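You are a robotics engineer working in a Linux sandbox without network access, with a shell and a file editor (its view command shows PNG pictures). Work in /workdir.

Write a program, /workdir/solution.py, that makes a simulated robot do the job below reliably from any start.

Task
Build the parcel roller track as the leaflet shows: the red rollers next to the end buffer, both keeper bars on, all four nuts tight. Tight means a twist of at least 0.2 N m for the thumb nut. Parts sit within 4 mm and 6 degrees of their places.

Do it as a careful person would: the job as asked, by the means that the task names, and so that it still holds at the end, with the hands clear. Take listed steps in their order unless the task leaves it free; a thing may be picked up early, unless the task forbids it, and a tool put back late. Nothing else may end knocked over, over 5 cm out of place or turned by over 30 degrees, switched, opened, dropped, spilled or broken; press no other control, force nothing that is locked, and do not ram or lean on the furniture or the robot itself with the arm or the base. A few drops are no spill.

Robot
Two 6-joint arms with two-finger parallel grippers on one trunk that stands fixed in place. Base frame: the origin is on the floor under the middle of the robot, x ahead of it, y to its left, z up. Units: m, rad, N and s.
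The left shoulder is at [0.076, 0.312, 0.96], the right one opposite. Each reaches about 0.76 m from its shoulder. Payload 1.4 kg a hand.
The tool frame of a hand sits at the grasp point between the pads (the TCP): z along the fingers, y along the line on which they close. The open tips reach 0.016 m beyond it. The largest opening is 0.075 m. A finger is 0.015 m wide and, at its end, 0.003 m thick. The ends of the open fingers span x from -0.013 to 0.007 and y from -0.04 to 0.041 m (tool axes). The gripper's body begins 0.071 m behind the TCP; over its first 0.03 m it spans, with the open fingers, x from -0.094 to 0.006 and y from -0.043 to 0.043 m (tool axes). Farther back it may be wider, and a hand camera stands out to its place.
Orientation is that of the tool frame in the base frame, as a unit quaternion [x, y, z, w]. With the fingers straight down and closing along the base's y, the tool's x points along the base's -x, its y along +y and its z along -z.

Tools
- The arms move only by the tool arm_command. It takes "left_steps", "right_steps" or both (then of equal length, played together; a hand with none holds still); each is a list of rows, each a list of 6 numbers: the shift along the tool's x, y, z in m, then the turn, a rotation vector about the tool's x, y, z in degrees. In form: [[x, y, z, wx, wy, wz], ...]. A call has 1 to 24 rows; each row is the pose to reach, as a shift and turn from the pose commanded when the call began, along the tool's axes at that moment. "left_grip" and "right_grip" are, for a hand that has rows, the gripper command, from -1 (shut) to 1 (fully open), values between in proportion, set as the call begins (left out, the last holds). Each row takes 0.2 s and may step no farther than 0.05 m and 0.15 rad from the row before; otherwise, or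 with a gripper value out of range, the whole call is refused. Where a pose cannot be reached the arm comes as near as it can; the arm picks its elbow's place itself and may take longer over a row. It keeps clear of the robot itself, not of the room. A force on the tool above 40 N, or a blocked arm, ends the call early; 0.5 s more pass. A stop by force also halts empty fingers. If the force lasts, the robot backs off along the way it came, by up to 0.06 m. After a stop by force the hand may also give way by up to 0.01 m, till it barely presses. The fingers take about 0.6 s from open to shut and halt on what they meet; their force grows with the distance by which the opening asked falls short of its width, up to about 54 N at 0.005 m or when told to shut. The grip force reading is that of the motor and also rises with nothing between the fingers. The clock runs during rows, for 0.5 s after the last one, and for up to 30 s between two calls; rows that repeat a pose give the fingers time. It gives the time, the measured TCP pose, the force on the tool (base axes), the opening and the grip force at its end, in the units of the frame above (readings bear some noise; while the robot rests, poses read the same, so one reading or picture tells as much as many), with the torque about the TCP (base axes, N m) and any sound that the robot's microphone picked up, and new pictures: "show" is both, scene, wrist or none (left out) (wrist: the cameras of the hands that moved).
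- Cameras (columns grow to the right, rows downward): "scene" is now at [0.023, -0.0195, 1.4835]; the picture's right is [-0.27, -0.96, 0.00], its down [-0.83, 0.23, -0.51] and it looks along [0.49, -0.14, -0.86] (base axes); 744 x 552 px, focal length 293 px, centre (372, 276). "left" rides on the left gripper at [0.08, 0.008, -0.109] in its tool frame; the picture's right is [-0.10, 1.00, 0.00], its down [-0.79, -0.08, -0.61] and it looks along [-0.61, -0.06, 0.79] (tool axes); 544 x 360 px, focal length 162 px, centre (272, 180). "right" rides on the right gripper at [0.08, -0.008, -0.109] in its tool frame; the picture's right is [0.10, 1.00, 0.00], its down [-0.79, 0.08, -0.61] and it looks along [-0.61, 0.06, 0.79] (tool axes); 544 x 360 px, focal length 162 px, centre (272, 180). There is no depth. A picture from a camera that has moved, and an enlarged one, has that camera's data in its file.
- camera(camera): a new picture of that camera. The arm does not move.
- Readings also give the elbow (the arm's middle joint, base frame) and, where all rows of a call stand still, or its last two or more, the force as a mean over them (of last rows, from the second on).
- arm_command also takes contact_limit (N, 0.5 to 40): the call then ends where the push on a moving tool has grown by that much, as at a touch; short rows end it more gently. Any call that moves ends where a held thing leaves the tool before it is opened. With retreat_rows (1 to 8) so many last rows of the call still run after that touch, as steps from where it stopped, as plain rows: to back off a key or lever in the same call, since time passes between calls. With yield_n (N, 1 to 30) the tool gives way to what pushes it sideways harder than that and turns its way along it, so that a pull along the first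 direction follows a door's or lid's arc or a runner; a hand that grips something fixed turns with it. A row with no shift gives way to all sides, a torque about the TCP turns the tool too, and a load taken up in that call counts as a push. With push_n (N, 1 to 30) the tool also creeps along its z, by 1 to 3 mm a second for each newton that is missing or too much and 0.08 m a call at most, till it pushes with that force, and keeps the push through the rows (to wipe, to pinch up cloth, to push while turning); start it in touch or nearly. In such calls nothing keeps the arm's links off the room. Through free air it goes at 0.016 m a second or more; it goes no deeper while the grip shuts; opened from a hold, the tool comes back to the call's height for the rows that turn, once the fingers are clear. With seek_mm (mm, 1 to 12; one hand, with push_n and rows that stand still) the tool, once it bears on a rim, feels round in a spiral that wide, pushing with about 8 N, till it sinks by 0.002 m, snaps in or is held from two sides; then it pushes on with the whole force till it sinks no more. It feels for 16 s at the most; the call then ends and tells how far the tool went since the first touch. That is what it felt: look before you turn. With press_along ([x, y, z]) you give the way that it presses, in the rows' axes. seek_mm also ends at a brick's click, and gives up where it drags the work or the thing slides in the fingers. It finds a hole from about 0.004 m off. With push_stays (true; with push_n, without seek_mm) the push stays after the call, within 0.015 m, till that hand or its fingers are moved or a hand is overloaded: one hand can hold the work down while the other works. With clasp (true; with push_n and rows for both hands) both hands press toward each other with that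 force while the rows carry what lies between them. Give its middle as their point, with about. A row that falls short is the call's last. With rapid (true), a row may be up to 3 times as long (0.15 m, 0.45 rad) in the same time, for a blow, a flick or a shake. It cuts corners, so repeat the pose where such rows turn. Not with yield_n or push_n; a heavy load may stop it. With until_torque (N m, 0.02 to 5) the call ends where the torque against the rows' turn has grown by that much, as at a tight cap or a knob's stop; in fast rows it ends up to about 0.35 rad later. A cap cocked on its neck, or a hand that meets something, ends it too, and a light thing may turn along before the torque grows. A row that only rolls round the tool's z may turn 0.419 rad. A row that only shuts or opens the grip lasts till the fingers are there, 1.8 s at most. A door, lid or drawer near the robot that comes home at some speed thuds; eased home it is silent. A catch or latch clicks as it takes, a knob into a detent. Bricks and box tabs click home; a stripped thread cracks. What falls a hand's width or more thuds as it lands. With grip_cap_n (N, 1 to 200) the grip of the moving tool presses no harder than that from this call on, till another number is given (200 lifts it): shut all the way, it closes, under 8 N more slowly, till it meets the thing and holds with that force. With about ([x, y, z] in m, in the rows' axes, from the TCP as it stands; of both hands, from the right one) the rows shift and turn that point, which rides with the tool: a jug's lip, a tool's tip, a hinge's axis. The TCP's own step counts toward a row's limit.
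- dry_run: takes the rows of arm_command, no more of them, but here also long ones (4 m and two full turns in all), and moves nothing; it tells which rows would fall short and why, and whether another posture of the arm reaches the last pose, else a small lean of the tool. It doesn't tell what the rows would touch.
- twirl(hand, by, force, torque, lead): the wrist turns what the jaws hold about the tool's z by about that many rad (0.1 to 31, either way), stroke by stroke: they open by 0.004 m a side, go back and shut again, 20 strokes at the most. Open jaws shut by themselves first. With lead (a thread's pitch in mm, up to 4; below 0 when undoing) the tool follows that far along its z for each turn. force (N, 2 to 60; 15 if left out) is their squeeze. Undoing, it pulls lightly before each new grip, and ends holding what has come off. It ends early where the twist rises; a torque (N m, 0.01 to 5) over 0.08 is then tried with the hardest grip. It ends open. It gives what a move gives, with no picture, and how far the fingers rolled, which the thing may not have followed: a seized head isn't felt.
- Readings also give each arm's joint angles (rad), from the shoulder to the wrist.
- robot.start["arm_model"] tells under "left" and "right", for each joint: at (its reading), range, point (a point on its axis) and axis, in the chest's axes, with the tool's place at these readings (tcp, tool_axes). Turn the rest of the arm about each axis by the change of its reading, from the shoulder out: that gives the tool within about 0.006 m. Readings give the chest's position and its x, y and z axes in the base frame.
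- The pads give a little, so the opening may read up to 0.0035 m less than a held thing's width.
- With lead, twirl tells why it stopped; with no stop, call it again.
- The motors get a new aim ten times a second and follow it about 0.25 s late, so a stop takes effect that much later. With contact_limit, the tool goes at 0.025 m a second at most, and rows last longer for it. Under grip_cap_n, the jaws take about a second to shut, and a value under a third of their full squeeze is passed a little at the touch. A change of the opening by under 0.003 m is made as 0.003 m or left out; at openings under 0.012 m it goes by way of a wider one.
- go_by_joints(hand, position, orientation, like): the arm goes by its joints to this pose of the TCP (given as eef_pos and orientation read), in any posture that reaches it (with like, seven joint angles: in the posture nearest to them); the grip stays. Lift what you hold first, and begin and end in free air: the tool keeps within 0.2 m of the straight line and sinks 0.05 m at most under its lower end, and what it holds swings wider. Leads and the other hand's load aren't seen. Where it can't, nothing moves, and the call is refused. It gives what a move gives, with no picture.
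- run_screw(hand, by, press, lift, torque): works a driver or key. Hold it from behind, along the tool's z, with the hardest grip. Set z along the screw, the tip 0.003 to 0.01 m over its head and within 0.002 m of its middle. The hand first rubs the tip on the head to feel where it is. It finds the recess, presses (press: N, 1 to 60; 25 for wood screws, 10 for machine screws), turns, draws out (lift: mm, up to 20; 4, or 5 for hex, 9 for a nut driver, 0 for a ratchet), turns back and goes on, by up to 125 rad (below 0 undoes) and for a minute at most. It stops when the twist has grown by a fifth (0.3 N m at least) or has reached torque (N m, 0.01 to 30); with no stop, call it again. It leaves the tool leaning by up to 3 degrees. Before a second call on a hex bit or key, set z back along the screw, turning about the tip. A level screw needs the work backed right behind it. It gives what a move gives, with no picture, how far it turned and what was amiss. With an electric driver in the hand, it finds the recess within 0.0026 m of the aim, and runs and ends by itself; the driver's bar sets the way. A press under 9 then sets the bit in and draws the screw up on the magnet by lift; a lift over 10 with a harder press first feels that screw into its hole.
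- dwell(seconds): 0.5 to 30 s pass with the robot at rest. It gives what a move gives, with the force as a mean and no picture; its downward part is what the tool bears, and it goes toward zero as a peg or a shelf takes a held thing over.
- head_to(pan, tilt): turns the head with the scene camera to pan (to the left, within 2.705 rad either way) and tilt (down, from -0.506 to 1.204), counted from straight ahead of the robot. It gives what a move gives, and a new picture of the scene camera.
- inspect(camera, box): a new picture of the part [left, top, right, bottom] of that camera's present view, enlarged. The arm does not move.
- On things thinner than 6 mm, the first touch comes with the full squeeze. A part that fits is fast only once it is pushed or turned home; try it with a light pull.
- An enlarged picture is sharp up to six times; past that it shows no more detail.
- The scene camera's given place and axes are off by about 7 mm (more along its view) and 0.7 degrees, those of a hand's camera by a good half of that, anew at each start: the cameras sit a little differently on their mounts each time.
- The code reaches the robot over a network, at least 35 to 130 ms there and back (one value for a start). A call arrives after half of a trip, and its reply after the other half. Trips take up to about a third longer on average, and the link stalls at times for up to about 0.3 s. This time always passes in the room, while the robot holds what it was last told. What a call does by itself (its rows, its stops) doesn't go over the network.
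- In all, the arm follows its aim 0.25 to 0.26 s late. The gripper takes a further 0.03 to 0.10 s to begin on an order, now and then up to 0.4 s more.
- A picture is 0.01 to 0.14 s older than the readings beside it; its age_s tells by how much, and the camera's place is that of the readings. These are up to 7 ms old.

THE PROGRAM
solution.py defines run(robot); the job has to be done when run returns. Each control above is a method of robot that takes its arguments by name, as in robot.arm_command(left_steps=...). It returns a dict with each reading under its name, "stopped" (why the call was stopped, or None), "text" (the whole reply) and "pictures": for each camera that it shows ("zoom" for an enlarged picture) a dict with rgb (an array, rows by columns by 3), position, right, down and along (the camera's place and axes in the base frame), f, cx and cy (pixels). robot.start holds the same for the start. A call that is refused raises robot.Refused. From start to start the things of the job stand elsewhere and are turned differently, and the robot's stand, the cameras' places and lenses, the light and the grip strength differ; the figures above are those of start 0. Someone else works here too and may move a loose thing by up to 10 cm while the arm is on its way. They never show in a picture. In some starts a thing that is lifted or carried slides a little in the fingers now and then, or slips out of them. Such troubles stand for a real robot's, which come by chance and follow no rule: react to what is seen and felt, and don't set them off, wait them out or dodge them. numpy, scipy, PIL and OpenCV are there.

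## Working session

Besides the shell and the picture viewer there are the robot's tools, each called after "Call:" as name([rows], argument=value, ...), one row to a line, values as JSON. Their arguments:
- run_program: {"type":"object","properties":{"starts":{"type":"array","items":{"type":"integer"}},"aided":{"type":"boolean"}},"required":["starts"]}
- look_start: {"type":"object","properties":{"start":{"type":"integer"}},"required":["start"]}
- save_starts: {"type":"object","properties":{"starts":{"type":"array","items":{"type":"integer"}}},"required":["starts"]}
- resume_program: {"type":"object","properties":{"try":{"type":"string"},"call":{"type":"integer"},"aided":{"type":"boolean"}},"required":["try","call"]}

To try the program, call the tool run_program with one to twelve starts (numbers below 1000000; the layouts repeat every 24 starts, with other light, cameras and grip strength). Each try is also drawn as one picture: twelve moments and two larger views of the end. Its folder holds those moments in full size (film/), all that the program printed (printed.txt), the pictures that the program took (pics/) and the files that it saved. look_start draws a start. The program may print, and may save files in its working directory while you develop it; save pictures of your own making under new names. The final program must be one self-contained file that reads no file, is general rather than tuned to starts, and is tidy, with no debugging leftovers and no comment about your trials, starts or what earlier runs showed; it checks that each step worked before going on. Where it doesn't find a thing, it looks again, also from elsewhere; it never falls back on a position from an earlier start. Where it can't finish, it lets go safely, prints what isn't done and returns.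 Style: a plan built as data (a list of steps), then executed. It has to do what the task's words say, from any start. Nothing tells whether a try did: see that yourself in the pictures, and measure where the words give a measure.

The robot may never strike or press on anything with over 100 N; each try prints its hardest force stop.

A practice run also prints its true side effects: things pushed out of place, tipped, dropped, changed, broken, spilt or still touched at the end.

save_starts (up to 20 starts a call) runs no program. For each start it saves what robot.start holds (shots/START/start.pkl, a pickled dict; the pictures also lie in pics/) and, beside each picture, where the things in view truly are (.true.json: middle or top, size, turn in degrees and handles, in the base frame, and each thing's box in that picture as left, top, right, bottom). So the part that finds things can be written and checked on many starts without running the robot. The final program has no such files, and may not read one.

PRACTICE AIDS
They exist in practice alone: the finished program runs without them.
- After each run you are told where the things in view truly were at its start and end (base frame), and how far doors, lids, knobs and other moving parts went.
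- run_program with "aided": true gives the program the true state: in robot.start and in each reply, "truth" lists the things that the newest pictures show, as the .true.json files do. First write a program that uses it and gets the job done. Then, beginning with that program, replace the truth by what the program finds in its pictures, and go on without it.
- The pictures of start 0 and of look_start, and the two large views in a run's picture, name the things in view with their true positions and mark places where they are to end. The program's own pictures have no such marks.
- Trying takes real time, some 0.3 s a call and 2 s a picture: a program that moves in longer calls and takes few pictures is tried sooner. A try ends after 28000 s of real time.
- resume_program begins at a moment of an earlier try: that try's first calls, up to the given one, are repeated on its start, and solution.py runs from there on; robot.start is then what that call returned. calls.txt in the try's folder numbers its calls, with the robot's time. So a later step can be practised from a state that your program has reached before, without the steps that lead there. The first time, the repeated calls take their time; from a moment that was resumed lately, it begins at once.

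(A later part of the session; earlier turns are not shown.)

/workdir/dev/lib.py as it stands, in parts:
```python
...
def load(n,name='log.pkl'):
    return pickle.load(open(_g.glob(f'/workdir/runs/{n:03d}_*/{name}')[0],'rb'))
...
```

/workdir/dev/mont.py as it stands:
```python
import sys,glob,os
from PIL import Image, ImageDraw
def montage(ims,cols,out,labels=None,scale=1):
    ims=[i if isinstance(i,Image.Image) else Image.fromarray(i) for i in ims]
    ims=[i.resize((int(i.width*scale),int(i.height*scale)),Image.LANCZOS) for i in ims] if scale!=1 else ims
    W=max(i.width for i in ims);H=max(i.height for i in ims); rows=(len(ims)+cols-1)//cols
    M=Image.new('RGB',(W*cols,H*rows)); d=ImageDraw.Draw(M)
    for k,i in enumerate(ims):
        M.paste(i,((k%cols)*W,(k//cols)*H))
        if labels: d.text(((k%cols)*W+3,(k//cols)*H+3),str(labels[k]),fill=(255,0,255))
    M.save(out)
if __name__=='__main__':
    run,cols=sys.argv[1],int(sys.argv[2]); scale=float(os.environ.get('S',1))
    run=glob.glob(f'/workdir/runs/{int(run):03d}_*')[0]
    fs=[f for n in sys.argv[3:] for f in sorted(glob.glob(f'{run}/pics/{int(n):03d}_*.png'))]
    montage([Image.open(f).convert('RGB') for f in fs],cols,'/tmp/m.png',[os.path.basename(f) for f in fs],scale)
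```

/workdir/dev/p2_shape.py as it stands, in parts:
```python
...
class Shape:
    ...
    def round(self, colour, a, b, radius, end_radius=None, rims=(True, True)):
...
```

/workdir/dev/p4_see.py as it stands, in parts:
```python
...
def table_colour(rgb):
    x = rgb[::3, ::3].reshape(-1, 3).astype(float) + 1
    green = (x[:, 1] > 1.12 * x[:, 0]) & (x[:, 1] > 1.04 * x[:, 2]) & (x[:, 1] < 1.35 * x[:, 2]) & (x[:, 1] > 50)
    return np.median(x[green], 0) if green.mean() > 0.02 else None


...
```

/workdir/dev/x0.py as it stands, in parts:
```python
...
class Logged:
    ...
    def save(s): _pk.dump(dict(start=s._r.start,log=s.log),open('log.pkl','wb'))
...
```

```bash
cd /workdir/dev && cat x0.py e0.py rp.py looks.py reg.py sim.py ed.py dry.py t_survey.py; ls; ls ../runs | tail -30
```

```text
# ---- development aids
import pickle as _pk, base64 as _b64, zlib as _z, time as _time, traceback as _tb
np.set_printoptions(precision=4,suppress=True,linewidth=170)
RESUME=None
U=np.r_[[1000]*3,[180/np.pi]*3]
def fmt(g): return ' '.join('%5.1f'%v for v in g*U[:len(g)])
def light(r):
    r=dict(r); r['pictures']={k:{a:b for a,b in v.items() if a!='rgb'} for k,v in r.get('pictures',{}).items()}; return r
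class Logged:
    def __init__(s,robot):
        s._r=robot; s.start=robot.start; s.Refused=robot.Refused; s.log=[]; s.state=None; s.base=0; s.t=0
        if RESUME:
            s.state=_pk.loads(_z.decompress(_b64.b64decode(RESUME))); s.now=robot.start; s.start=s.state['start']; s.base=s.state['call']
    def __getattr__(s,name):
        def f(**k):
            r=getattr(s._r,name)(**k); s.log.append(dict(name=name,args=k,reply=light(r))); s.t=r.get('time',s.t)
            if r.get('stopped'): T_('STOP',r['stopped'][:150])
            if r.get('sound') or 'thud' in r.get('text',''): T_('SOUND',r.get('sound'))
            return r
        return f
    def save(s): _pk.dump(dict(start=s._r.start,log=s.log),open('log.pkl','wb'))
_ROBOT=[None]; _TRACE=[None]
def T_(*a):
    r=_ROBOT[0]
    if _TRACE[0] is None: _TRACE[0]=open('trace.txt','w')
    print('%4d %6.1f'%(r.base+len(r.log),r.t),*a,file=_TRACE[0],flush=True)
def plain(o): return {k:v for k,v in vars(o).items() if isinstance(v,(np.ndarray,int,float,bool,str,set,np.number,np.bool_))}
def state_of(j):
    r=j.body.robot; s=j.scene; nodes=[s.table]+j.hands+s.parts
    return dict(seats=1,start=light(r.start),call=r.base+len(r.log),reply=light(j.body.reply),greens=j.body.greens,hands=[(plain(h),h.camera.local,[f.local for f in h.fingers]) for h in j.hands],
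        scene=plain(s),job=plain(j),table=s.table.local,eye=s.eye and s.eye.local,
        parts=[(p.kind,nodes.index(p.parent),p.local,{j.hands.index(h):G for h,G in p.grips.items()},p.origin and p.origin[0] in nodes and (nodes.index(p.origin[0]),p.origin[1]),plain(p)) for p in s.parts])
def mark(j,name):
    st=state_of(j); _pk.dump(st,open(f"state_{st['call']}.pkl",'wb')); T_('MARK',name)
def make(robot):
    _ROBOT[0]=robot; j=Job(robot); st=robot.state
    if st:
        s=j.scene; j.body.greens=st['greens']; j.body.reply=st['reply']; vars(s).update(st['scene']); vars(j).update(st['job']); s.table.local=st['table']; s.eye=None if st['eye'] is None else Thing('camera',st['eye'])
        for h,(v,c,fs) in zip(j.hands,st['hands']):
            vars(h).update(v); h.camera.local=c
            for f,l in zip(h.fingers,fs): f.local=l
        s.parts=[Thing(p[0],np.eye(4)) for p in st['parts']]; nodes=[s.table]+j.hands+s.parts
        for t,(k,i,l,g,*more) in zip(s.parts,st['parts']):
            if more: vars(t).update(more[1]); t.origin=(nodes[more[0][0]],more[0][1]) if more[0] else None
            t.parent,t.local,t.grips=nodes[i],l,{j.hands[h]:G for h,G in g.items()}
            if 'seats' not in st and t.parent.kind in('frame','rack'):
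                q=min(RACK_SEATS if t.parent.kind=='rack' else {'bar':BAR_SEATS,'nut':NUT_SEATS,'buffer':[BUFFER_SEAT]}.get(k,ROLLER_SEATS),key=lambda q:length((q-l)[:3,3]))
                if length((q-l)[:2,3])<0.007: t.seat=q@flat_pose((0,0,0),np.pi*(l[0,0]<0))
    return j
def _wrap(cls,name,before=None,after=None):
    old=getattr(cls,name)
    def new(s,*a,**k):
        b=before(s,*a,**k) if before else None
        r=old(s,*a,**k)
        if after: after(s,r,b,*a,**k)
        return r
    setattr(cls,name,new)
def _where(p): return '%s(%s %.0f)'%(p.kind,' '.join('%.3f'%v for v in p.p),yaw_of(p.T)/DEG)
_wrap(Scene,'look',lambda s,hands,*a,**k:({h:h.T for h in hands},{p:p.local for p in s.parts}),
      lambda s,r,b,hands,*a,**k:T_('  look',' '.join(h.side[0]+'['+fmt(gap(b[0][h],h.T))+']' for h in hands),
            ' '.join('%s %d/%d%s'%(p.kind,p.seen,p.sought,'['+fmt(gap(b[1][p],p.local))+']' if length(gap(b[1][p],p.local)[:3])>0.0015 or p.grips else '') for p in s.parts
                     if p in b[1] and (p.grips or p.kind in('frame','rack','bar') or min(length(p.p-h.p) for h in hands)<0.06) and p.local is not b[1][p])))
_wrap(Scene,'find_all',None,lambda s,r,b,*a,**k:T_('survey missing',s.missing(),' '.join(_where(p) for p in s.parts if p.parent is s.table),'| load',' '.join(p.kind[:3] for p in s.parts if p.parent is s.frame)))
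_wrap(Worker,'take',lambda s,part,grasps,*a,**k:T_('take',_where(part),' '.join('%s tilt %.0f'%(h.side,np.arccos(-(part.T@G)[2,2])/DEG) for h,G in grasps.items())),
      lambda s,r,b,part,grasps,*a,**k:T_('  taken',' '.join('['+fmt(gap(G,part.grips[h]))+'] %.4f'%h.opening for h,G in grasps.items())))
_wrap(Worker,'misses',None,lambda s,r,b,part,seat:T_('  miss',' | '.join(fmt(h.p-T[:3,3])+' F '+str(h.force) for h,T in s.goals(part,s.scene.frame,seat,0.0).items())))
_wrap(Worker,'let_go',lambda s,part,holder,place=None,*a,**k:T_('  let go',part.kind,'' if place is None else ' '.join('['+fmt(gap(T,h.T))+'] F '+str(h.force) for h,T in s.goals(part,holder,place,0.0).items())))
_wrap(Job,'twist',None,lambda s,r,b,hand,nut,torque:T_('  twist',r,hand.torque[2],'asked %.2f'%torque,'h %.1f'%((nut.local[2,3]-NUT_SEATS[0][2,3])/MM)))
_wrap(Job,'pull_needed',None,lambda s,r,b:T_('  pull needed %.3f'%r))
_carry_out=carry_out
def carry_out(job,name,step,*a):
    mark(job,name); return _carry_out(job,name,step,*a)
_init=Trouble.__init__
def _tr(s,*a): _init(s,*a); T_('TROUBLE',*a)
Trouble.__init__=_tr
_wrap(Worker,'free_hands',lambda s:mark(s,'free hands'))
FIRST=None
def run(robot):
    global PLAN
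    robot=Logged(robot)
    try:
        j=make(robot)
        if FIRST: PLAN=PLAN[[e[0] for e in PLAN].index(FIRST):]
        work(j)
    finally:
        robot.save()

"""Offline replays: at(run,start,call) gives the job (in the present code) as it stood after that call of a logged try."""
from lib import *
import os,re,glob,io,contextlib
from PIL import Image
_x0=open('/workdir/dev/x0.py').read()
exec(compile(_x0,'x0','exec'))
class End(BaseException): pass
def folder(run,start): return f'/workdir/runs/{run:03d}_start{start}'
_logs={}
def log_of(run,start):
    if (run,start) not in _logs:
        d=folder(run,start); L=pickle.load(open(d+'/log.pkl','rb'))
        files=sorted((f for f in glob.glob(d+'/pics/*.png') if not f.split('/')[-1].startswith('000')),key=lambda f:int(f.split('/')[-1].split('_')[0])); k=0
        for c in L['log']:
            for name,shot in c['reply']['pictures'].items(): assert name in files[k],(name,files[k]); shot['file']=files[k]; k+=1
        marks=[(int(l.split()[0]),l.split('MARK ')[1].strip()) for l in open(d+'/trace.txt') if ' MARK ' in l]
        L['marks'],L['base']=marks,marks[0][0]
        _logs[run,start]=L
    return _logs[run,start]
def reply_of(L,call):
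    r=dict(L['log'][call-1-L['base']]['reply']); r['pictures']={k:dict(v,rgb=np.array(Image.open(v['file']).convert('RGB'))) for k,v in r['pictures'].items()}; return r
class Fake:
    class Refused(Exception): pass
    def __init__(s,L,call,end=10**9,loose=False): s.L,s.i,s.end,s.start,s.loose=L,call,end,L['start'],loose
    def __getattr__(s,name):
        def f(**k):
            L=s.L
            if s.i>=s.end or s.i-L['base']>=len(L['log']): raise End(f'call {s.i}')
            if L['log'][s.i-L['base']]['name']!=name: raise End(f'call {s.i+1}: {name} asked, log has {L["log"][s.i-L["base"]]["name"]}')
            s.i+=1; return reply_of(L,s.i)
        return f
def state_at(run,start,call):
    cache=f'/tmp/states/{run}_{start}_{call}.pkl'; d=folder(run,start)
    if os.path.exists(f'{d}/state_{call}.pkl'): return pickle.load(open(f'{d}/state_{call}.pkl','rb'))
    if not os.path.exists(cache):
        os.makedirs('/tmp/states',exist_ok=True); L=log_of(run,start)
        c0,name=[m for m in L['marks'] if m[0]<=call and m[1]!='free hands'][-1]
        G={}; exec(compile(open(d+'/solution.py').read(),'solution','exec'),G); G['RESUME']=None; G['mark']=lambda *a:None; G['_TRACE'][0]=open('/dev/null','w')
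        r=G['Logged'](Fake(L,c0,call)); r.state=pickle.load(open(f'{d}/state_{c0}.pkl','rb')); r.start=r.state['start']; r.base=c0
        j=G['make'](r); G['PLAN']=G['PLAN'][[e[0] for e in G['PLAN']].index(name):]
        try:
            with contextlib.redirect_stdout(io.StringIO()): G['work'](j)
        except End as e:
            if r._r.i!=call: print('replay ended at',e)
        pickle.dump(G['state_of'](j),open(cache,'wb'))
    return pickle.load(open(cache,'rb'))
def at(run,start,call,trace=True):
    import sys
    st=state_at(run,start,call); L=log_of(run,start); _TRACE[0]=sys.stdout if trace else open('/dev/null','w')
    r=Logged(Fake(L,call)); r.state=st; r.start=st['start']; r.base=call
    j=make(r); shots=j.shots=[]; old=j.body.developed
    def developed(*a): shots.append(old(*a)); return shots[-1]
    j.body.developed=developed
    return j
def show(j,pictures=None,mag=1.3,path='/tmp/m.png',cols=2):
    ims=[overlay(p,j.scene.things,mag=mag*544/p.size[0],wanted=[t for t in j.scene.things if t.kind!='hand']) for p in pictures or j.shots]
    montage(ims,min(cols,len(ims)),path)
def next_look(j):
    """Does the look that the log has next."""
    f=j.body.robot._r; L=f.L; calls=L['log'][f.i-L['base']:][:4]; hands=[]
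    for c in calls:
        if c['name']=='camera' and c['args']['camera'] not in [h.side for h in hands]: hands.append(j.hands[HANDS.index(c['args']['camera'])])
        else: break
    zoom=None
    if len(calls)>len(hands) and calls[len(hands)]['name']=='inspect' and hands[0].calibrated: zoom=min(j.scene.parts,key=lambda p:length(p.p-hands[0].p))
    j.scene.look(hands,zoom); return hands
if __name__=='__main__':
    import sys
    pics=[];ims=[]
    for spec in sys.argv[1:]:
        run,start,call=map(int,spec.split(':')); j=at(run,start,call); next_look(j)
        ims+=[overlay(p,j.scene.things,mag=float(os.environ.get('MAG',1.3))*544/p.size[0],wanted=[t for t in j.scene.things if t.kind!='hand']) for p in j.shots]
    montage(ims,min(2,len(ims)),'/tmp/m.png')
"""looks.py RUN START: replays the whole try and stores the state before and after every look and survey."""
from rp import *
import sys
def build(run,start):
    d=folder(run,start); L=log_of(run,start); out=[]
    G={}; exec(compile(open(d+'/solution.py').read(),'solution','exec'),G); G['mark']=lambda *a:None; G['_TRACE'][0]=open('/dev/null','w')
    r=G['Logged'](Fake(L,L['base'])); r.state=pickle.load(open(f"{d}/state_{L['base']}.pkl",'rb')); r.start=r.state['start']; r.base=L['base']
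    j=G['make'](r); G['PLAN']=G['PLAN'][[e[0] for e in G['PLAN']].index(L['marks'][0][1]):]
    for name in ('look','survey'):
        def new(s,*a,old=getattr(G['Scene'],name),name=name,**k):
            st=pickle.dumps(G['state_of'](j)); call=r._r.i
            z=(a[1] if len(a)>1 else k.get('zoom_on')) if name=='look' else None; zi=None if z is None else s.parts.index(z)
            res=old(s,*a,**k)
            out.append(dict(kind=name,call=call,end=r._r.i,before=pickle.loads(st),after=pickle.loads(pickle.dumps(G['state_of'](j))),hands=[j.hands.index(h) for h in a[0]] if a else [],zoom=zi))
            return res
        setattr(G['Scene'],name,new)
    try:
        with contextlib.redirect_stdout(io.StringIO()): G['work'](j)
    except End as e: print(e)
    os.makedirs('/tmp/states',exist_ok=True)
    for o in out: pickle.dump(o['before'],open(f"/tmp/states/{run}_{start}_{o['call']}.pkl",'wb'))
    pickle.dump(out,open(f'{d}/looks.pkl','wb')); print(run,start,len(out))
def looks(run,start): return pickle.load(open(f'{folder(run,start)}/looks.pkl','rb'))
def job_from(st,run,start,call,trace=False):
    os.makedirs('/tmp/states',exist_ok=True)
    L=log_of(run,start); _TRACE[0]=sys.stdout if trace else open('/dev/null','w')
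    r=Logged(Fake(L,call)); r.state=st; r.start=st['start']; r.base=call
    j=make(r); shots=j.shots=[]; old=j.body.developed
    def developed(*a,**k): shots.append(old(*a,**k)); return shots[-1]
    j.body.developed=developed
    return j
from rp import _TRACE
if __name__=='__main__':
    for s in sys.argv[2:]: build(int(sys.argv[1]),int(s))
"""reg.py RUN:START[:kind] ...: repeats the logged looks with the present code; tells where the result differs."""
from looks import *
def main(spec):
    run,s,*kind=spec.split(':'); run,s=int(run),int(s); sh=[]; n=0; t=0
    for o in looks(run,s):
        if o['kind']!='look': continue
        j=job_from(o['before'],run,s,o['call']); hands=[j.hands[i] for i in o['hands']]
        if kind and not any(p.kind==kind[0] and p.grips for p in j.scene.parts): continue
        before=[p.local for p in j.scene.parts]; t0=_time.time()
        j.scene.look(hands,None if o['zoom'] is None else j.scene.parts[o['zoom']]); t+=_time.time()-t0; n+=1
        old=job_from(o['after'],run,s,o['end']); txt=''
        for i in o['hands']:
            g=gap(inv(old.scene.frame.T)@old.hands[i].T,inv(j.scene.frame.T)@j.hands[i].T)
            if length(g[:3])>0.002 and length(j.hands[i].p-j.scene.frame.p)<0.26: txt+=' hand ['+fmt(g)+']'
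        for p,q,b in zip(j.scene.parts,old.scene.parts,before):
            if p.grips or p.kind=='frame' and p.sought>30 or p.local is not b and min(length(p.p-h.p) for h in hands)<0.06:
                sh.append((p.kind+'*'*bool(p.grips),q.share,p.share))
                if p.share<0.55 or p.grips and (length(gap(q.local,p.local)[:3])>0.0015 or kind): txt+=' %s %d/%d (was %d/%d) [%s]'%(p.kind+'*'*bool(p.grips),p.seen,p.sought,q.seen,q.sought,fmt(gap(b,p.local)))
        if txt: print(s,o['call'],txt)
    print(spec,'%.2f s a look'%(t/max(n,1)),' '.join('%s %.2f>%.2f'%(k,*np.mean([x[1:] for x in sh if x[0]==k],0)) for k in sorted({x[0] for x in sh})))
from rp import _time
for spec in sys.argv[1:]: main(spec)
"""Kinematic dry run of the whole plan on known and on random layouts: reach and collisions along all rows."""
from lib import *
import sys,time,io,contextlib
W=pickle.load(open('worlds.pkl','rb')); START=loads(7,0)['start']
def layout(n):
    if n<12: return [(k,T) for k,T in W[n][1]]
    r=np.random.default_rng(n); U=r.uniform
    fx=U(0.52,0.55) if r.random()<0.85 else U(0.55,0.59); f=np.array([fx,U(-0.2,0.02)]); out=[('frame',flat_pose([*f,0.74],-np.pi/2))]
    def place(kind,x,y,yaw,z):
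        for _ in range(500):
            T=flat_pose([*(f+[U(*x)*MM,U(*y)*MM]),0.74+z],U(*yaw)*DEG); P=apply(T,SHAPES[kind].points)
            if all(SHAPES[k].distance(apply(inv(O),P)*(1,1,0)+(0,0,0.005*(k in('frame','rack')))).min()>0.015 for k,O in out): break
        out.append((kind,T)); return T
    racks=[place('rack',(-45,105),(325,390),(-123,-60),0),place('rack',(-45,105),(-390,-325),(-123,-60),0)]
    place('bar',(-145,-115),(-10,60),(86,94),0.008); place('bar',(-195,-165),(-10,80),(85,95),0.008)
    place('buffer',(110,180),(-265,-10),(-45,45),0.025)
    for y in ((220,280),(290,365),(-280,-220),(-365,-290)): place('nut',(-200,-85),y,(0,0),0.009)
    for T,kinds in zip(racks,('ssrs','srss')):
        for seat,k in zip(RACK_SEATS,kinds): out.append(({'s':'steel','r':'red'}[k],T@seat))
    return out
class Fake:
    class Refused(Exception): pass
    def __init__(s): s.start=START; s.r=dict(START,stopped=None,text=''); s.notes={}; s.calls=0; s.time=0
    def flag(s,k,v): s.notes[s.step,k]=min(v,s.notes.get((s.step,k),1))
    def arm_command(s,**a):
        j=s.job; s.calls+=1; r=s.r=dict(s.r)
        hands=[h for h in j.hands if h.side+'_steps' in a]; base={h:h.aim for h in hands}; n=len(a[hands[0].side+'_steps']); s.time+=0.2*n+0.5
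        prev=dict(base); o0={h:h.opening for h in hands}
        for h in hands:
            if h.side+'_grip' in a:
                o=(a[h.side+'_grip']+1)/2*0.075
                if o==0:
                    p=min((p for p in j.scene.parts if p.kind not in('frame','rack')),key=lambda p:p.shape.distance(apply(inv(p.T),[apply(h.T,(0,0,0.008))]))[0])
                    o={'bar':0.0158,'nut':0.026,'buffer':0.0205}.get(p.kind,0.028)
                r[h.side+'_opening']=o
        for i in range(n):
            for h in hands:
                row=np.array(a[h.side+'_steps'][i]); T=base[h]@pose(row[:3],turn(row[3:]*DEG)); g=gap(prev[h],T); prev[h]=T
                if length(g[:3])>0.05 or length(g[3:])>0.15 and length((T[:3,:3].T@g[3:])[:2])>1e-3: s.flag('row too long',-1)
                room=h.chain.solve(T)[1]
                if room<0.002: s.flag(h.side+' reach',room)
                held=j.held(h); o=r[h.side+'_opening']; o=o+(o0[h]-o)*max(0,1-(i+1)/3)
                if n>1:
                    skin=apply(T,hand_skin(o)); load=apply(T@inv(held.grips[h]),held.shape.edges(np.array([0.3,0.3,1]))[0][::2]) if held else None
                    for p in j.scene.parts:
                        if p.grips or length(p.p-T[:3,3])>0.45: continue
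                        for what,P in (('hand',skin),('load',load)):
                            if P is None: continue
                            P=apply(inv(p.T),P); P=P[np.all((P>p.shape.low-0.002)&(P<p.shape.high+0.002),1)]
                            d=p.shape.distance(P).min(initial=1)
                            if d<(0.0003 if what=='hand' else 0.002 if length(g[:2])>0.006 and abs(g[2])<0.5*length(g[:2]) else -1): s.flag(f'{h.side} {what if what=="hand" else held.kind} hits {p.kind}',d)
                    if skin[:,2].min()<0.7405: s.flag('table',skin[:,2].min()-0.74)
                r[h.side+'_eef_pos']=T[:3,3]; r[h.side+'_orientation']=Rotation.from_matrix(T[:3,:3]).as_quat()
        return r
class Dry(Job):
    def see(s,hands,*parts,zoom_on=None):
        for h in hands: h.calibrated=True
        for p in s.scene.parts:
            if p.grips: p.follow()
    def find_parts(s): s.park(s.hands)
    def screw_down(s,hand,nut,seat,lean,begin,end):
        nut.local=seat; s.settle({hand:nut_grasp(nut.p,begin,lean)},doubt(1,1))
        s.body.move({hand:[nut_grasp(nut.p,y,lean) for y in np.linspace(begin,end,13)]}); s.log.append('%s%d/%.0f'%(hand.side[0],lean,(begin-end)/DEG))
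    def take(s,part,grasps,opening,*a,**k):
        if part.kind in('bar','buffer'): s.log.append(part.kind+' '+','.join('%.0f:%.0f'%tuple(Rotation.from_matrix((part.T@G)[:3,:3]@DOWN).as_euler('ZXY')[1:]/DEG) for G in grasps.values()))
        elif part.kind=='nut': s.log.append('n')
        elif part.kind in ROLLERS: s.rollers+=1
        return super().take(part,grasps,opening,*a,**k)
    def pull_frame(s):
        s.log.append('pull %.0f'%(1e3*s.pull_needed())); super().pull_frame()
def world(n,cls=Dry):
    r=Fake(); j=r.job=cls(r); sc=j.scene; j.log=[]; j.rollers=0; r.step=''
    f=layout(n)[0][1]; sc.space=np.minimum(SPOTS[...,0]-(f[0,3]-0.235),0.6-abs(SPOTS[...,1]-f[1,3]))
    for k,T in layout(n):
        if k not in ROLLERS: sc.parts.append(Thing(k,flat_pose([*T[:2,3],0.74+{'bar':0.008,'nut':0.009,'buffer':0.025}.get(k,0)],yaw_of(T)),sc.table))
    for k,T in layout(n):
        if k in ROLLERS:
            rack=min(sc.all('rack'),key=lambda q:length(q.p-T[:3,3])); seat=min(RACK_SEATS,key=lambda q:length((rack.T@q-T)[:3,3])); sc.add(rack,k,seat,seat)
    return r,j
def go(n):
    r,j=world(n); t=time.time(); fail=''
    for name,step,*a in PLAN:
        r.step=name
        try: getattr(j,step.__name__)(*a)
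        except Trouble as e: fail=f'FAIL {name}: {e}'; break
    print(n,'%.3f %.3f'%tuple(layout(n)[0][1][:2,3]),'rollers',j.rollers,' '.join(j.log),'| %.0fs'%(time.time()-t),fail)
    for (st,k),v in r.notes.items():
        if not (st.startswith('draw') and k.split()[-1] in('frame','steel','red') or 'keeper' in st and 'hand hits frame' in k and v>-0.0006): print('      ',st,':',k,'%.1f'%(v*1e3))
if __name__=='__main__':
    for n in eval(sys.argv[1]): go(n)
def sub(f,old,new,count=1):
    f='/workdir/dev/'+f; s=open(f).read(); assert old in s,(f,old); open(f,'w').write(s.replace(old,new) if count==0 else s.replace(old,new,count))
import os,pickle
G={}; exec(open('/workdir/solution.py').read(),G)
class R:
    start=pickle.load(open('/workdir/runs/007_start0/log.pkl','rb'))['start']
    class Refused(Exception): pass
    def __getattr__(s,n): raise SystemExit('first call '+n)
os.chdir('/tmp'); G['run'](R())
from lib import *
import time,sys
ims=[]
for s in map(int,sys.argv[1:]):
    L=loads(7,s); b=Body(type('R',(),{'start':L['start']}))
    for h in b.hands: h.note(L['log'][1]['reply'])
    shot=L['log'][2]['reply']['pictures']['zoom']; sc=Scene(b)
    sc.eye=Thing('camera',told_pose(shot)); pic=Picture(shot,sc.eye,table_colour(shot['rgb']))
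    t=time.time(); sc.find_all(pic); t=time.time()-t
    truth=L['log'][1]['reply']['truth']; truth=truth['things'] if isinstance(truth,dict) else truth
    names={'steel':'steel roller','red':'brake roller','bar':'keeper bar','buffer':'end buffer','nut':'thumb nut'}
    err=[min(length(np.array(x['centre'][:2])-p.p[:2]) for x in truth if x['name']==names[p.kind]) for p in sc.parts if p.kind in names and any(x['name']==names[p.kind] for x in truth)]
    print(s,'%.1fs'%t,{k:len(sc.all(k)) for k in KIT if len(sc.all(k))!=KIT[k]},'z %.4f'%sc.table.p[2],'frame',sc.frame.p[:2],'%.1f'%(yaw_of(sc.frame.T)/DEG),'err %.1f..%.1f'%(min(err)*1e3,max(err)*1e3),' '.join('%s %.2f/%.2f'%(p.kind[:3],p.score,p.share) for p in sc.parts if hasattr(p,'score')))
    ims.append(overlay(pic,sc.things,mag=1))
montage(ims[:4],2,'/tmp/m.png')
an1.pkl
an1.py
an2.py
base0.py
builds
cal1.py
cal2.pkl
cal2.py
cal3.py
cal4.pkl
cal4.py
col.py
colours.pkl
dry.py
e0.py
e1.py
e10.py
e11.py
e12.py
e13.py
e14.py
e15.py
e16.py
e2.py
e3.py
e4.py
e5.py
e6.py
e7.py
e8.py
e9.py
ed.py
kin0.py
lib.py
looks.py
looks_all.pkl
mk.sh
models0.py
mont.py
old
p1_geom.py
p2_shape.py
p3_parts.py
p4_see.py
p5_arm.py
p6_robot.py
p7_scene.py
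p8_moves.py
p9_job.py
pa_run.py
reg.py
replay.py
rp.py
sim.py
t_a.py
t_b.py
t_c.py
t_d.py
t_e.py
t_f.py
t_g.py
t_h.py
t_i.py
t_j.py
t_k.py
t_l.py
t_m.py
t_n.py
t_o.py
t_p.py
t_plan.py
t_q.py
t_r.py
t_survey.py
worlds.pkl
x0.py
023_start1
023_start11
023_start3
023_start5
024_start24
024_start25
024_start26
024_start27
024_start28
024_start29
024_start30
024_start31
024_start32
024_start33
024_start34
024_start35
025_start28
026_start28
027_start48
027_start49
027_start50
027_start51
027_start52
027_start53
027_start54
027_start55
027_start56
027_start57
027_start58
027_start59
```

```bash
cd /workdir/runs && head -12 027_start54/trace.txt | cut -c1-400; ls 027_start54/pics | head -12; echo; sed -n '/MARK far keeper/,$p' 027_start51/trace.txt | cut -c1-420 | head -40; cat ../dev/lib.py
```

```text
   0    0.0 MARK find the parts
   3    3.1 survey missing ['frame', 'steel', 'red', 'bar', 'nut', 'buffer']  | load 
   3    3.1 TROUBLE the frame is not in sight
   3    3.1 MARK free hands
   4    3.1 survey missing ['frame', 'steel', 'red', 'bar', 'nut', 'buffer']  | load 
   4    3.1 TROUBLE the frame is not in sight
   4    3.1 MARK free hands
   5    3.1 survey missing [] frame(0.549 -0.068 0.740 -90) rack(0.589 -0.418 0.740 92) rack(0.592 0.303 0.740 71) bar(0.427 -0.064 0.748 92) bar(0.370 -0.068 0.748 85) buffer(0.718 -0.152 0.765 174) nut(0.353 -0.305 0.749 126) nut(0.438 -0.321 0.749 167) nut(0.456 0.203 0.749 7) nut(0.384 0.271 0.749 33) | load 
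   6    3.1 survey missing [] frame(0.549 -0.068 0.740 -90) rack(0.589 -0.418 0.740 92) rack(0.592 0.303 0.740 71) bar(0.427 -0.064 0.748 92) bar(0.370 -0.068 0.748 85) buffer(0.718 -0.152 0.765 174) nut(0.353 -0.305 0.749 167) nut(0.438 -0.322 0.749 167) nut(0.456 0.203 0.749 7) nut(0.384 0.271 0.749 33) | load 
   6    3.1 MARK steel roller into slot 6
   6    3.1 take steel(0.586 -0.351 0.765 92) right tilt 20
   9   12.2   look r[ 13.0  -6.3   1.1   0.5  -0.4  -0.6] frame 309/338 rack 51/65 bar 0/0
000_left.json
000_left.png
000_right.json
000_right.png
000_scene.json
000_scene.png
002_scene.json
002_scene.png
003_scene.json
003_scene.png
004_scene.json
004_scene.png

 219  274.6 MARK far keeper bar
 219  274.6 take bar(0.451 -0.099 0.802 90) left tilt 36 right tilt 19
 222  277.3   look l[ -0.6   0.6   0.9   0.1   0.0  -0.1] r[ -0.7  -1.2   1.4   0.0  -0.0   0.0] frame 443/517 rack 110/119 rack 6/11 bar 101/127 bar 168/174
 224  280.6   taken [  0.9  -0.0   0.7   0.1  -0.1  -0.2] 0.0157 [  0.5   0.0  -1.6   0.1   0.3  -0.3] 0.0157
 226  284.3 STOP stopped in row 6 (right hand): the held thing left the tool; the commanded pose is now the measured one
 226  284.3 TROUBLE a move was stopped in row 6 (right hand): the held thing left the tool; the commanded pose is now the measured one
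 226  284.3 MARK free hands
 227  286.2 STOP stopped in row 2 (left hand): the force on the tool changed by as much as was asked; the commanded pose now lies on the row's line, as far along as th
 232  293.6 survey missing [] frame(0.476 -0.114 0.740 -90) rack(0.551 0.213 0.740 94) rack(0.539 -0.484 0.740 97) bar(0.611 -0.127 0.748 91) buffer(0.678 -0.267 0.765 138) nut(0.377 -0.360 0.749 166) nut(0.332 -0.455 0.749 122) nut(0.406 0.239 0.749 38) nut(0.348 0.148 0.749 29) | load ste red ste ste ste ste red ste bar
 232  293.6 TROUBLE the hands do not reach a keeper bar or its place
 232  293.6 MARK free hands
 233  293.6 survey missing [] frame(0.476 -0.114 0.740 -90) rack(0.551 0.213 0.740 94) rack(0.539 -0.484 0.740 97) bar(0.611 -0.127 0.748 91) buffer(0.678 -0.268 0.765 138) nut(0.332 -0.455 0.749 122) nut(0.377 -0.360 0.749 166) nut(0.348 0.148 0.749 6) nut(0.406 0.239 0.749 31) | load ste red ste ste ste ste red ste bar
 233  293.6 TROUBLE the hands do not reach a keeper bar or its place
 233  293.6 MARK free hands
 234  293.6 survey missing [] frame(0.476 -0.114 0.740 -90) rack(0.551 0.213 0.740 94) rack(0.539 -0.484 0.740 97) bar(0.611 -0.083 0.748 91) buffer(0.678 -0.267 0.765 138) nut(0.332 -0.455 0.749 122) nut(0.377 -0.360 0.749 166) nut(0.348 0.148 0.749 6) nut(0.406 0.239 0.749 31) | load ste red ste ste ste ste red ste bar
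 234  293.6 TROUBLE the hands do not reach a keeper bar or its place
 234  293.6 MARK free hands
 235  293.6 survey missing [] frame(0.476 -0.114 0.740 -90) rack(0.551 0.213 0.740 94) rack(0.539 -0.484 0.740 97) bar(0.611 -0.083 0.748 91) buffer(0.678 -0.267 0.765 138) nut(0.332 -0.455 0.749 128) nut(0.377 -0.360 0.749 131) nut(0.348 0.148 0.749 6) nut(0.406 0.239 0.749 31) | load ste red ste ste ste ste red ste bar
 235  293.6 TROUBLE the hands do not reach a keeper bar or its place
 235  293.6 MARK free hands
import glob as _g, os as _o
for _f in sorted(_g.glob(_o.path.dirname(_o.path.abspath(__file__))+'/p[0-9a]_*.py')):
    exec(compile(open(_f).read(),_f,'exec'))
np.set_printoptions(precision=4,suppress=True,linewidth=170)
import pickle
def load(n,name='log.pkl'):
    return pickle.load(open(_g.glob(f'/workdir/runs/{n:03d}_*/{name}')[0],'rb'))
def overlay(picture,things,mag=2,reach=4,wanted=None):
    placed=picture.place(things)
    owner,local,X,across,be,af,sg=visible_edges(picture,placed,[i for i,t in enumerate(things) if (t in wanted if wanted else t.kind not in('hand','finger'))],1)
    im=cv2.resize(np.clip((picture.rgb/255)**0.8*255,0,255).astype(np.uint8),None,fx=mag,fy=mag,interpolation=cv2.INTER_CUBIC)
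    if len(owner):
        px=picture.project(X); found,ok=find_edges(picture,px,across,be,af,sg,1,reach)
        for p,f,o in zip(px,found,ok):
            c=(255,0,0) if not o else (0,255,0) if length(p-f)<1 else (255,255,0)
            cv2.circle(im,tuple(((p*mag-0.5)*16).astype(int)),12,c,-1,cv2.LINE_AA,4)
            if o and length(p-f)>=1: cv2.line(im,tuple((p*mag).astype(int)),tuple((f*mag).astype(int)),(255,0,255))
    return im
from mont import montage
def loads(n,s): return pickle.load(open(f'/workdir/runs/{n:03d}_start{s}/log.pkl','rb'))
```

```bash
cd /workdir/dev && python3 -c "
from PIL import Image
import numpy as np
from mont import montage
d='/workdir/runs/027_start54/pics/'
ims=[np.array(Image.open(d+f).convert('RGB')) for f in ('002_scene.png','003_scene.png','004_scene.png')]
import glob
print(sorted(glob.glob(d+'00[0-9]*png')))
montage(ims,2,'/tmp/m.png')
"; cat mont.py
```

```text
['/workdir/runs/027_start54/pics/000_left.png', '/workdir/runs/027_start54/pics/000_right.png', '/workdir/runs/027_start54/pics/000_scene.png', '/workdir/runs/027_start54/pics/002_scene.png', '/workdir/runs/027_start54/pics/003_scene.png', '/workdir/runs/027_start54/pics/004_scene.png', '/workdir/runs/027_start54/pics/005_scene.png', '/workdir/runs/027_start54/pics/006_scene.png', '/workdir/runs/027_start54/pics/009_right.png']
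import sys,glob,os
from PIL import Image, ImageDraw
def montage(ims,cols,out,labels=None,scale=1):
    ims=[i if isinstance(i,Image.Image) else Image.fromarray(i) for i in ims]
    ims=[i.resize((int(i.width*scale),int(i.height*scale)),Image.LANCZOS) for i in ims] if scale!=1 else ims
    W=max(i.width for i in ims);H=max(i.height for i in ims); rows=(len(ims)+cols-1)//cols
    M=Image.new('RGB',(W*cols,H*rows)); d=ImageDraw.Draw(M)
    for k,i in enumerate(ims):
        M.paste(i,((k%cols)*W,(k//cols)*H))
        if labels: d.text(((k%cols)*W+3,(k//cols)*H+3),str(labels[k]),fill=(255,0,255))
    M.save(out)
if __name__=='__main__':
    run,cols=sys.argv[1],int(sys.argv[2]); scale=float(os.environ.get('S',1))
    run=glob.glob(f'/workdir/runs/{int(run):03d}_*')[0]
    fs=[f for n in sys.argv[3:] for f in sorted(glob.glob(f'{run}/pics/{int(n):03d}_*.png'))]
    montage([Image.open(f).convert('RGB') for f in fs],cols,'/tmp/m.png',[os.path.basename(f) for f in fs],scale)
```

View /tmp/m.png

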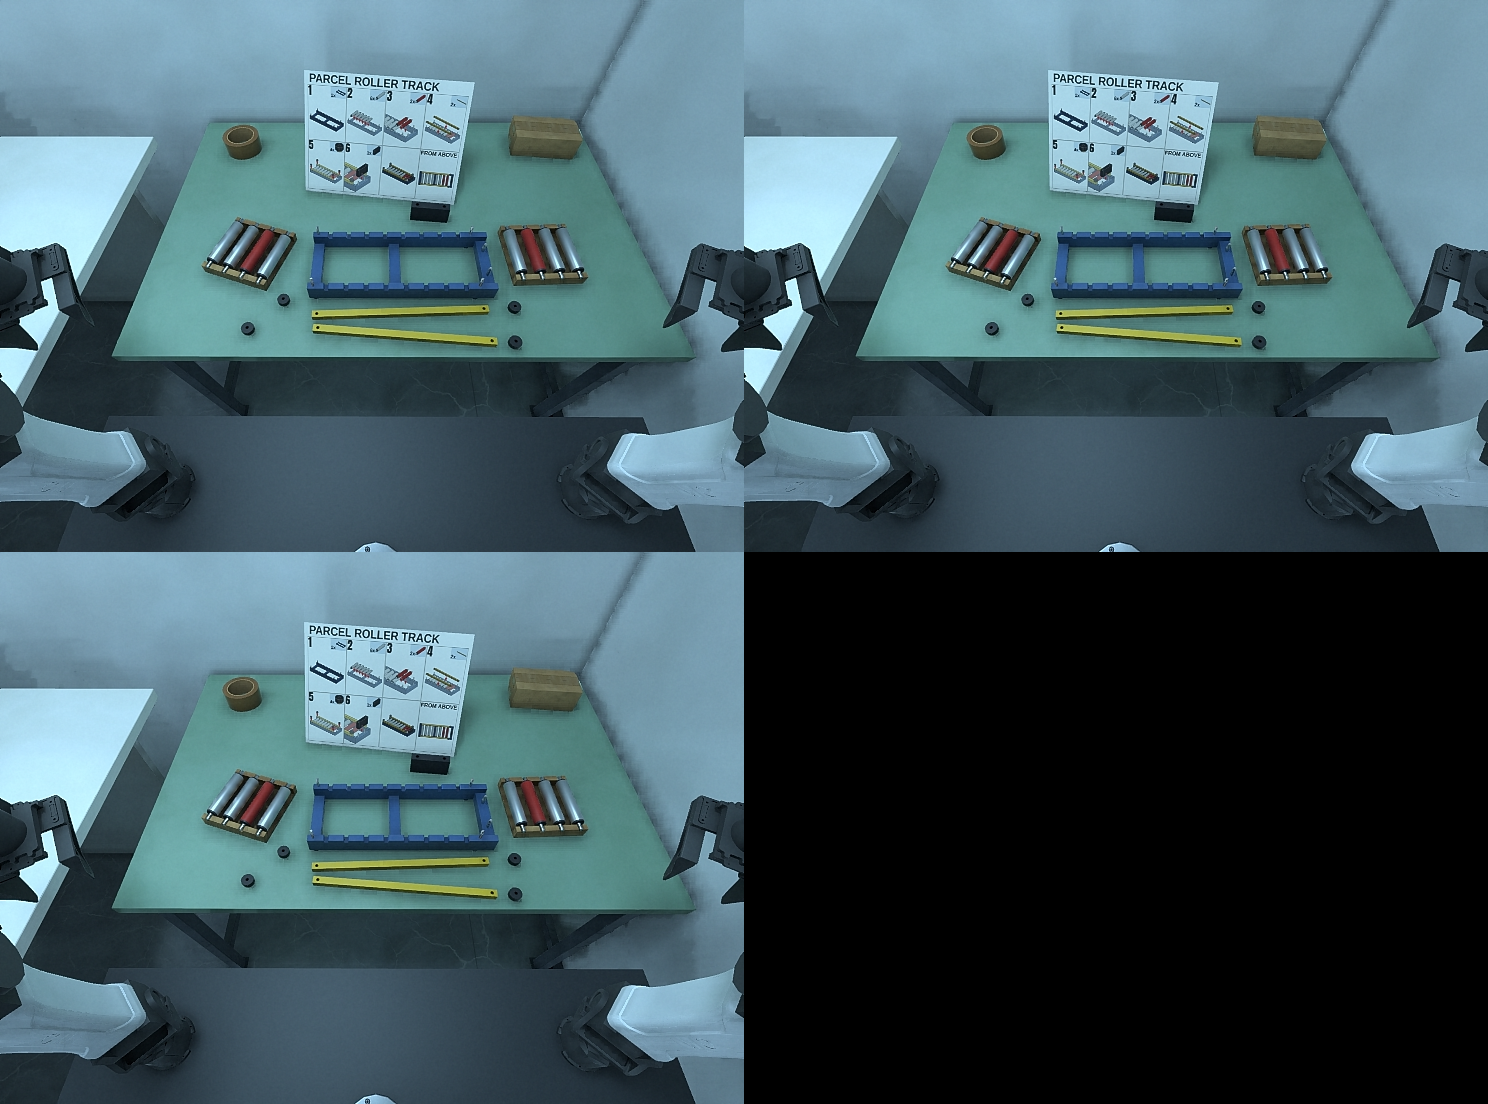

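```bash
cd /workdir/dev && export OMP_NUM_THREADS=1 OPENBLAS_NUM_THREADS=1 && cat > /tmp/t.py <<'E'
from lib import *
from PIL import Image
import glob
for d in sorted(glob.glob('/workdir/runs/02[47]_*')+glob.glob('/workdir/runs/007_*')):
    f=d+'/pics/002_scene.png'
    fs=sorted(glob.glob(d+'/pics/*_scene.png'))
    f=fs[1]
    rgb=np.array(Image.open(f).convert('RGB'))
    x=rgb[::3,::3].reshape(-1,3).astype(float)+1
    green = (x[:, 1] > 1.12 * x[:, 0]) & (x[:, 1] > 1.04 * x[:, 2]) & (x[:, 1] < 1.35 * x[:, 2]) & (x[:, 1] > 50)
    t=table_colour(rgb)
    ws=[]
    for side in ('left','right'):
        g=sorted(glob.glob(d+f'/pics/*_{side}.png'))
        if len(g)>2:
            r=np.array(Image.open(g[1]).convert('RGB')); t2=table_colour(r); ws.append(None if t2 is None else (np.round(t2[1]/t2[0],2),np.round(t2[1]/t2[2],2)))
    print(d[-11:],t,'%.3f'%green.mean(),None if t is None else '%.2f %.2f'%(t[1]/t[0],t[1]/t[2]),[tuple(map(float,w)) if w else None for w in ws])
E
PYTHONPATH=. python3 /tmp/t.py
```

```text
Traceback (most recent call last):
  File "/tmp/t.py", line 1, in <module>
    from lib import *
  File "/workdir/dev/lib.py", line 3, in <module>
    exec(compile(open(_f).read(),_f,'exec'))
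    ~~~~^^^^^^^^^^^^^^^^^^^^^^^^^^^^^^^^^^^^
  File "/workdir/dev/p1_geom.py", line 3, in <module>
    import cv2
ModuleNotFoundError: No module named 'cv2'
```

```bash
cd /workdir/runs && grep -l "left the tool" */trace.txt */calls.txt */printed.txt 2>/dev/null; grep -H "left the tool\|slipped\|SOUND" */trace.txt | cut -c1-200; ls 027_start51; ls 027_start51/pics | tail -12; grep -c . 027_start51/calls.txt; sed -n '222,232p' 027_start51/calls.txt | cut -c1-200
```

```text
027_start51/trace.txt
027_start51/printed.txt
027_start51/trace.txt: 226  284.3 STOP stopped in row 6 (right hand): the held thing left the tool; the commanded pose is now the measured one
027_start51/trace.txt: 226  284.3 TROUBLE a move was stopped in row 6 (right hand): the held thing left the tool; the commanded pose is now the measured one
calls.txt
film
film.png
log.pkl
pics
printed.txt
solution.py
state_0.pkl
state_114.pkl
state_129.pkl
state_145.pkl
state_159.pkl
state_176.pkl
state_198.pkl
state_21.pkl
state_219.pkl
state_226.pkl
state_232.pkl
state_233.pkl
state_234.pkl
state_235.pkl
state_3.pkl
state_53.pkl
state_70.pkl
state_84.pkl
state_99.pkl
trace.txt
253_left.json
253_left.png
254_right.json
254_right.png
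265_zoom.json
265_zoom.png
266_zoom.json
266_zoom.png
267_zoom.json
267_zoom.png
268_zoom.json
268_zoom.png
235
222 277.4 s camera
223 279.5 s arm_command
224 280.6 s arm_command
225 281.8 s arm_command
226 284.3 s arm_command
227 286.2 s arm_command
228 287.1 s arm_command
229 287.9 s arm_command
230 289.1 s arm_command
231 293.6 s arm_command
232 293.7 s inspect
```

```bash
cd /workdir/dev && python3 - <<'E'
import pickle,numpy as np
np.set_printoptions(precision=4,suppress=True,linewidth=170)
L=pickle.load(open('/workdir/runs/027_start51/log.pkl','rb'))
for i in range(222,232):
    c=L['log'][i]; r=c['reply']
    print(i+1,c['name'],{k:(len(v) if isinstance(v,list) else v) for k,v in c['args'].items()})
    if 'left_eef_pos' in r: print('    ',r['time'],r['left_eef_pos'],r['left_opening'],r['left_finger_force'],'|',r['right_eef_pos'],r['right_opening'],r['right_finger_force'])
print(L['log'][225]['reply']['text'])
E
```

```text
223 arm_command {'left_steps': 4, 'right_steps': 4}
     279.5 [0.4572, 0.0957, 0.8132] 0.0267 0.1 | [0.4626, -0.284, 0.8133] 0.0267 0.1
224 arm_command {'left_steps': 1, 'left_grip': -1.0, 'right_steps': 1, 'right_grip': -1.0}
     280.6 [0.457, 0.0956, 0.8127] 0.0157 54.0 | [0.4618, -0.2842, 0.8128] 0.0157 53.5
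225 arm_command {'left_steps': 3, 'right_steps': 3}
     281.8 [0.4531, 0.0952, 0.8379] 0.0157 53.9 | [0.4586, -0.2845, 0.8372] 0.0157 54.0
226 arm_command {'left_steps': 6, 'right_steps': 6}
     284.3 [0.553, 0.1005, 0.8464] 0.0157 53.8 | [0.5635, -0.2853, 0.8506] 0.0 41.2
227 arm_command {'contact_limit': 8, 'left_steps': 3}
     286.2 [0.5537, 0.0975, 0.834] 0.0157 54.5 | [0.5638, -0.2854, 0.8516] 0.0 42.2
228 arm_command {'left_steps': 1, 'left_grip': -0.28, 'right_steps': 1, 'right_grip': -0.28}
     287.1 [0.5538, 0.0988, 0.8338] 0.0267 0.1 | [0.5642, -0.2854, 0.8514] 0.027 0.0
229 arm_command {'left_steps': 1, 'left_grip': -0.28}
     287.9 [0.5538, 0.0988, 0.8338] 0.0267 0.1 | [0.5642, -0.2854, 0.8514] 0.027 0.1
230 arm_command {'left_steps': 3}
     289.1 [0.5531, 0.1007, 0.8702] 0.0267 0.1 | [0.5642, -0.2852, 0.8514] 0.027 0.0
231 arm_command {'left_steps': 19, 'right_steps': 19}
     293.6 [0.2578, 0.4688, 0.9909] 0.0267 0.0 | [0.259, -0.467, 0.9878] 0.027 0.2
232 inspect {'camera': 'scene', 'box': 4}
time: 284.3
left_eef_pos: [0.553, 0.1005, 0.8464]
left_orientation: [0.648, 0.697, -0.226, 0.206]
left_force: [-0.3, 0.7, 0.3]
left_torque: [-0.06, 0.01, 0.0]
left_opening: 0.0157
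left_finger_force: 53.8
left_joint angles: [0.271, 1.063, 0.0, 0.784, 1.112, 0.972, -1.169]
left_elbow: [0.3009, 0.233, 1.089]
right_eef_pos: [0.5635, -0.2853, 0.8506]
right_orientation: [0.718, -0.672, -0.124, -0.128]
right_force: [-0.2, 0.0, -0.8]
right_torque: [0.02, 0.0, 0.01]
right_opening: 0.0
right_finger_force: 41.2
right_joint angles: [-0.005, 1.059, 0.0, 0.726, 1.365, 1.213, -1.642]
right_elbow: [0.31, -0.301, 1.0888]
left joints allow a turn about the tool's z of: [0.873, -0.524]
right joints allow a turn about the tool's z of: [0.349, -0.349]
chest position: [-0.0, -0.0, 0.96]
chest axes: [[1.0, 0.0, 0.0], [0.0, 1.0, 0.0], [0.0, 0.0, 1.0]]
head pan, tilt: [0.002, 0.981]
stopped in row 6 (right hand): the held thing left the tool; the commanded pose is now the measured one
```

```bash
cd /workdir/dev && python3 -c "
from PIL import Image
import numpy as np, glob
from mont import montage
d='/workdir/runs/027_start51/'
print(sorted(glob.glob(d+'film/*')))
im=Image.open(d+'pics/265_zoom.png').convert('RGB')
a=np.array(im).astype(float); a=np.clip((a/255)**0.6*255,0,255).astype(np.uint8)
Image.fromarray(a).resize((im.width*3//2,im.height*3//2)).save('/tmp/m.png')
"
```

```text
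['/workdir/runs/027_start51/film/00_0s.png', '/workdir/runs/027_start51/film/01_14s.png', '/workdir/runs/027_start51/film/02_42s.png', '/workdir/runs/027_start51/film/03_57s.png', '/workdir/runs/027_start51/film/04_77s.png', '/workdir/runs/027_start51/film/05_96s.png', '/workdir/runs/027_start51/film/06_125s.png', '/workdir/runs/027_start51/film/07_152s.png', '/workdir/runs/027_start51/film/08_181s.png', '/workdir/runs/027_start51/film/09_215s.png', '/workdir/runs/027_start51/film/10_273s.png', '/workdir/runs/027_start51/film/11_304s.png']
```

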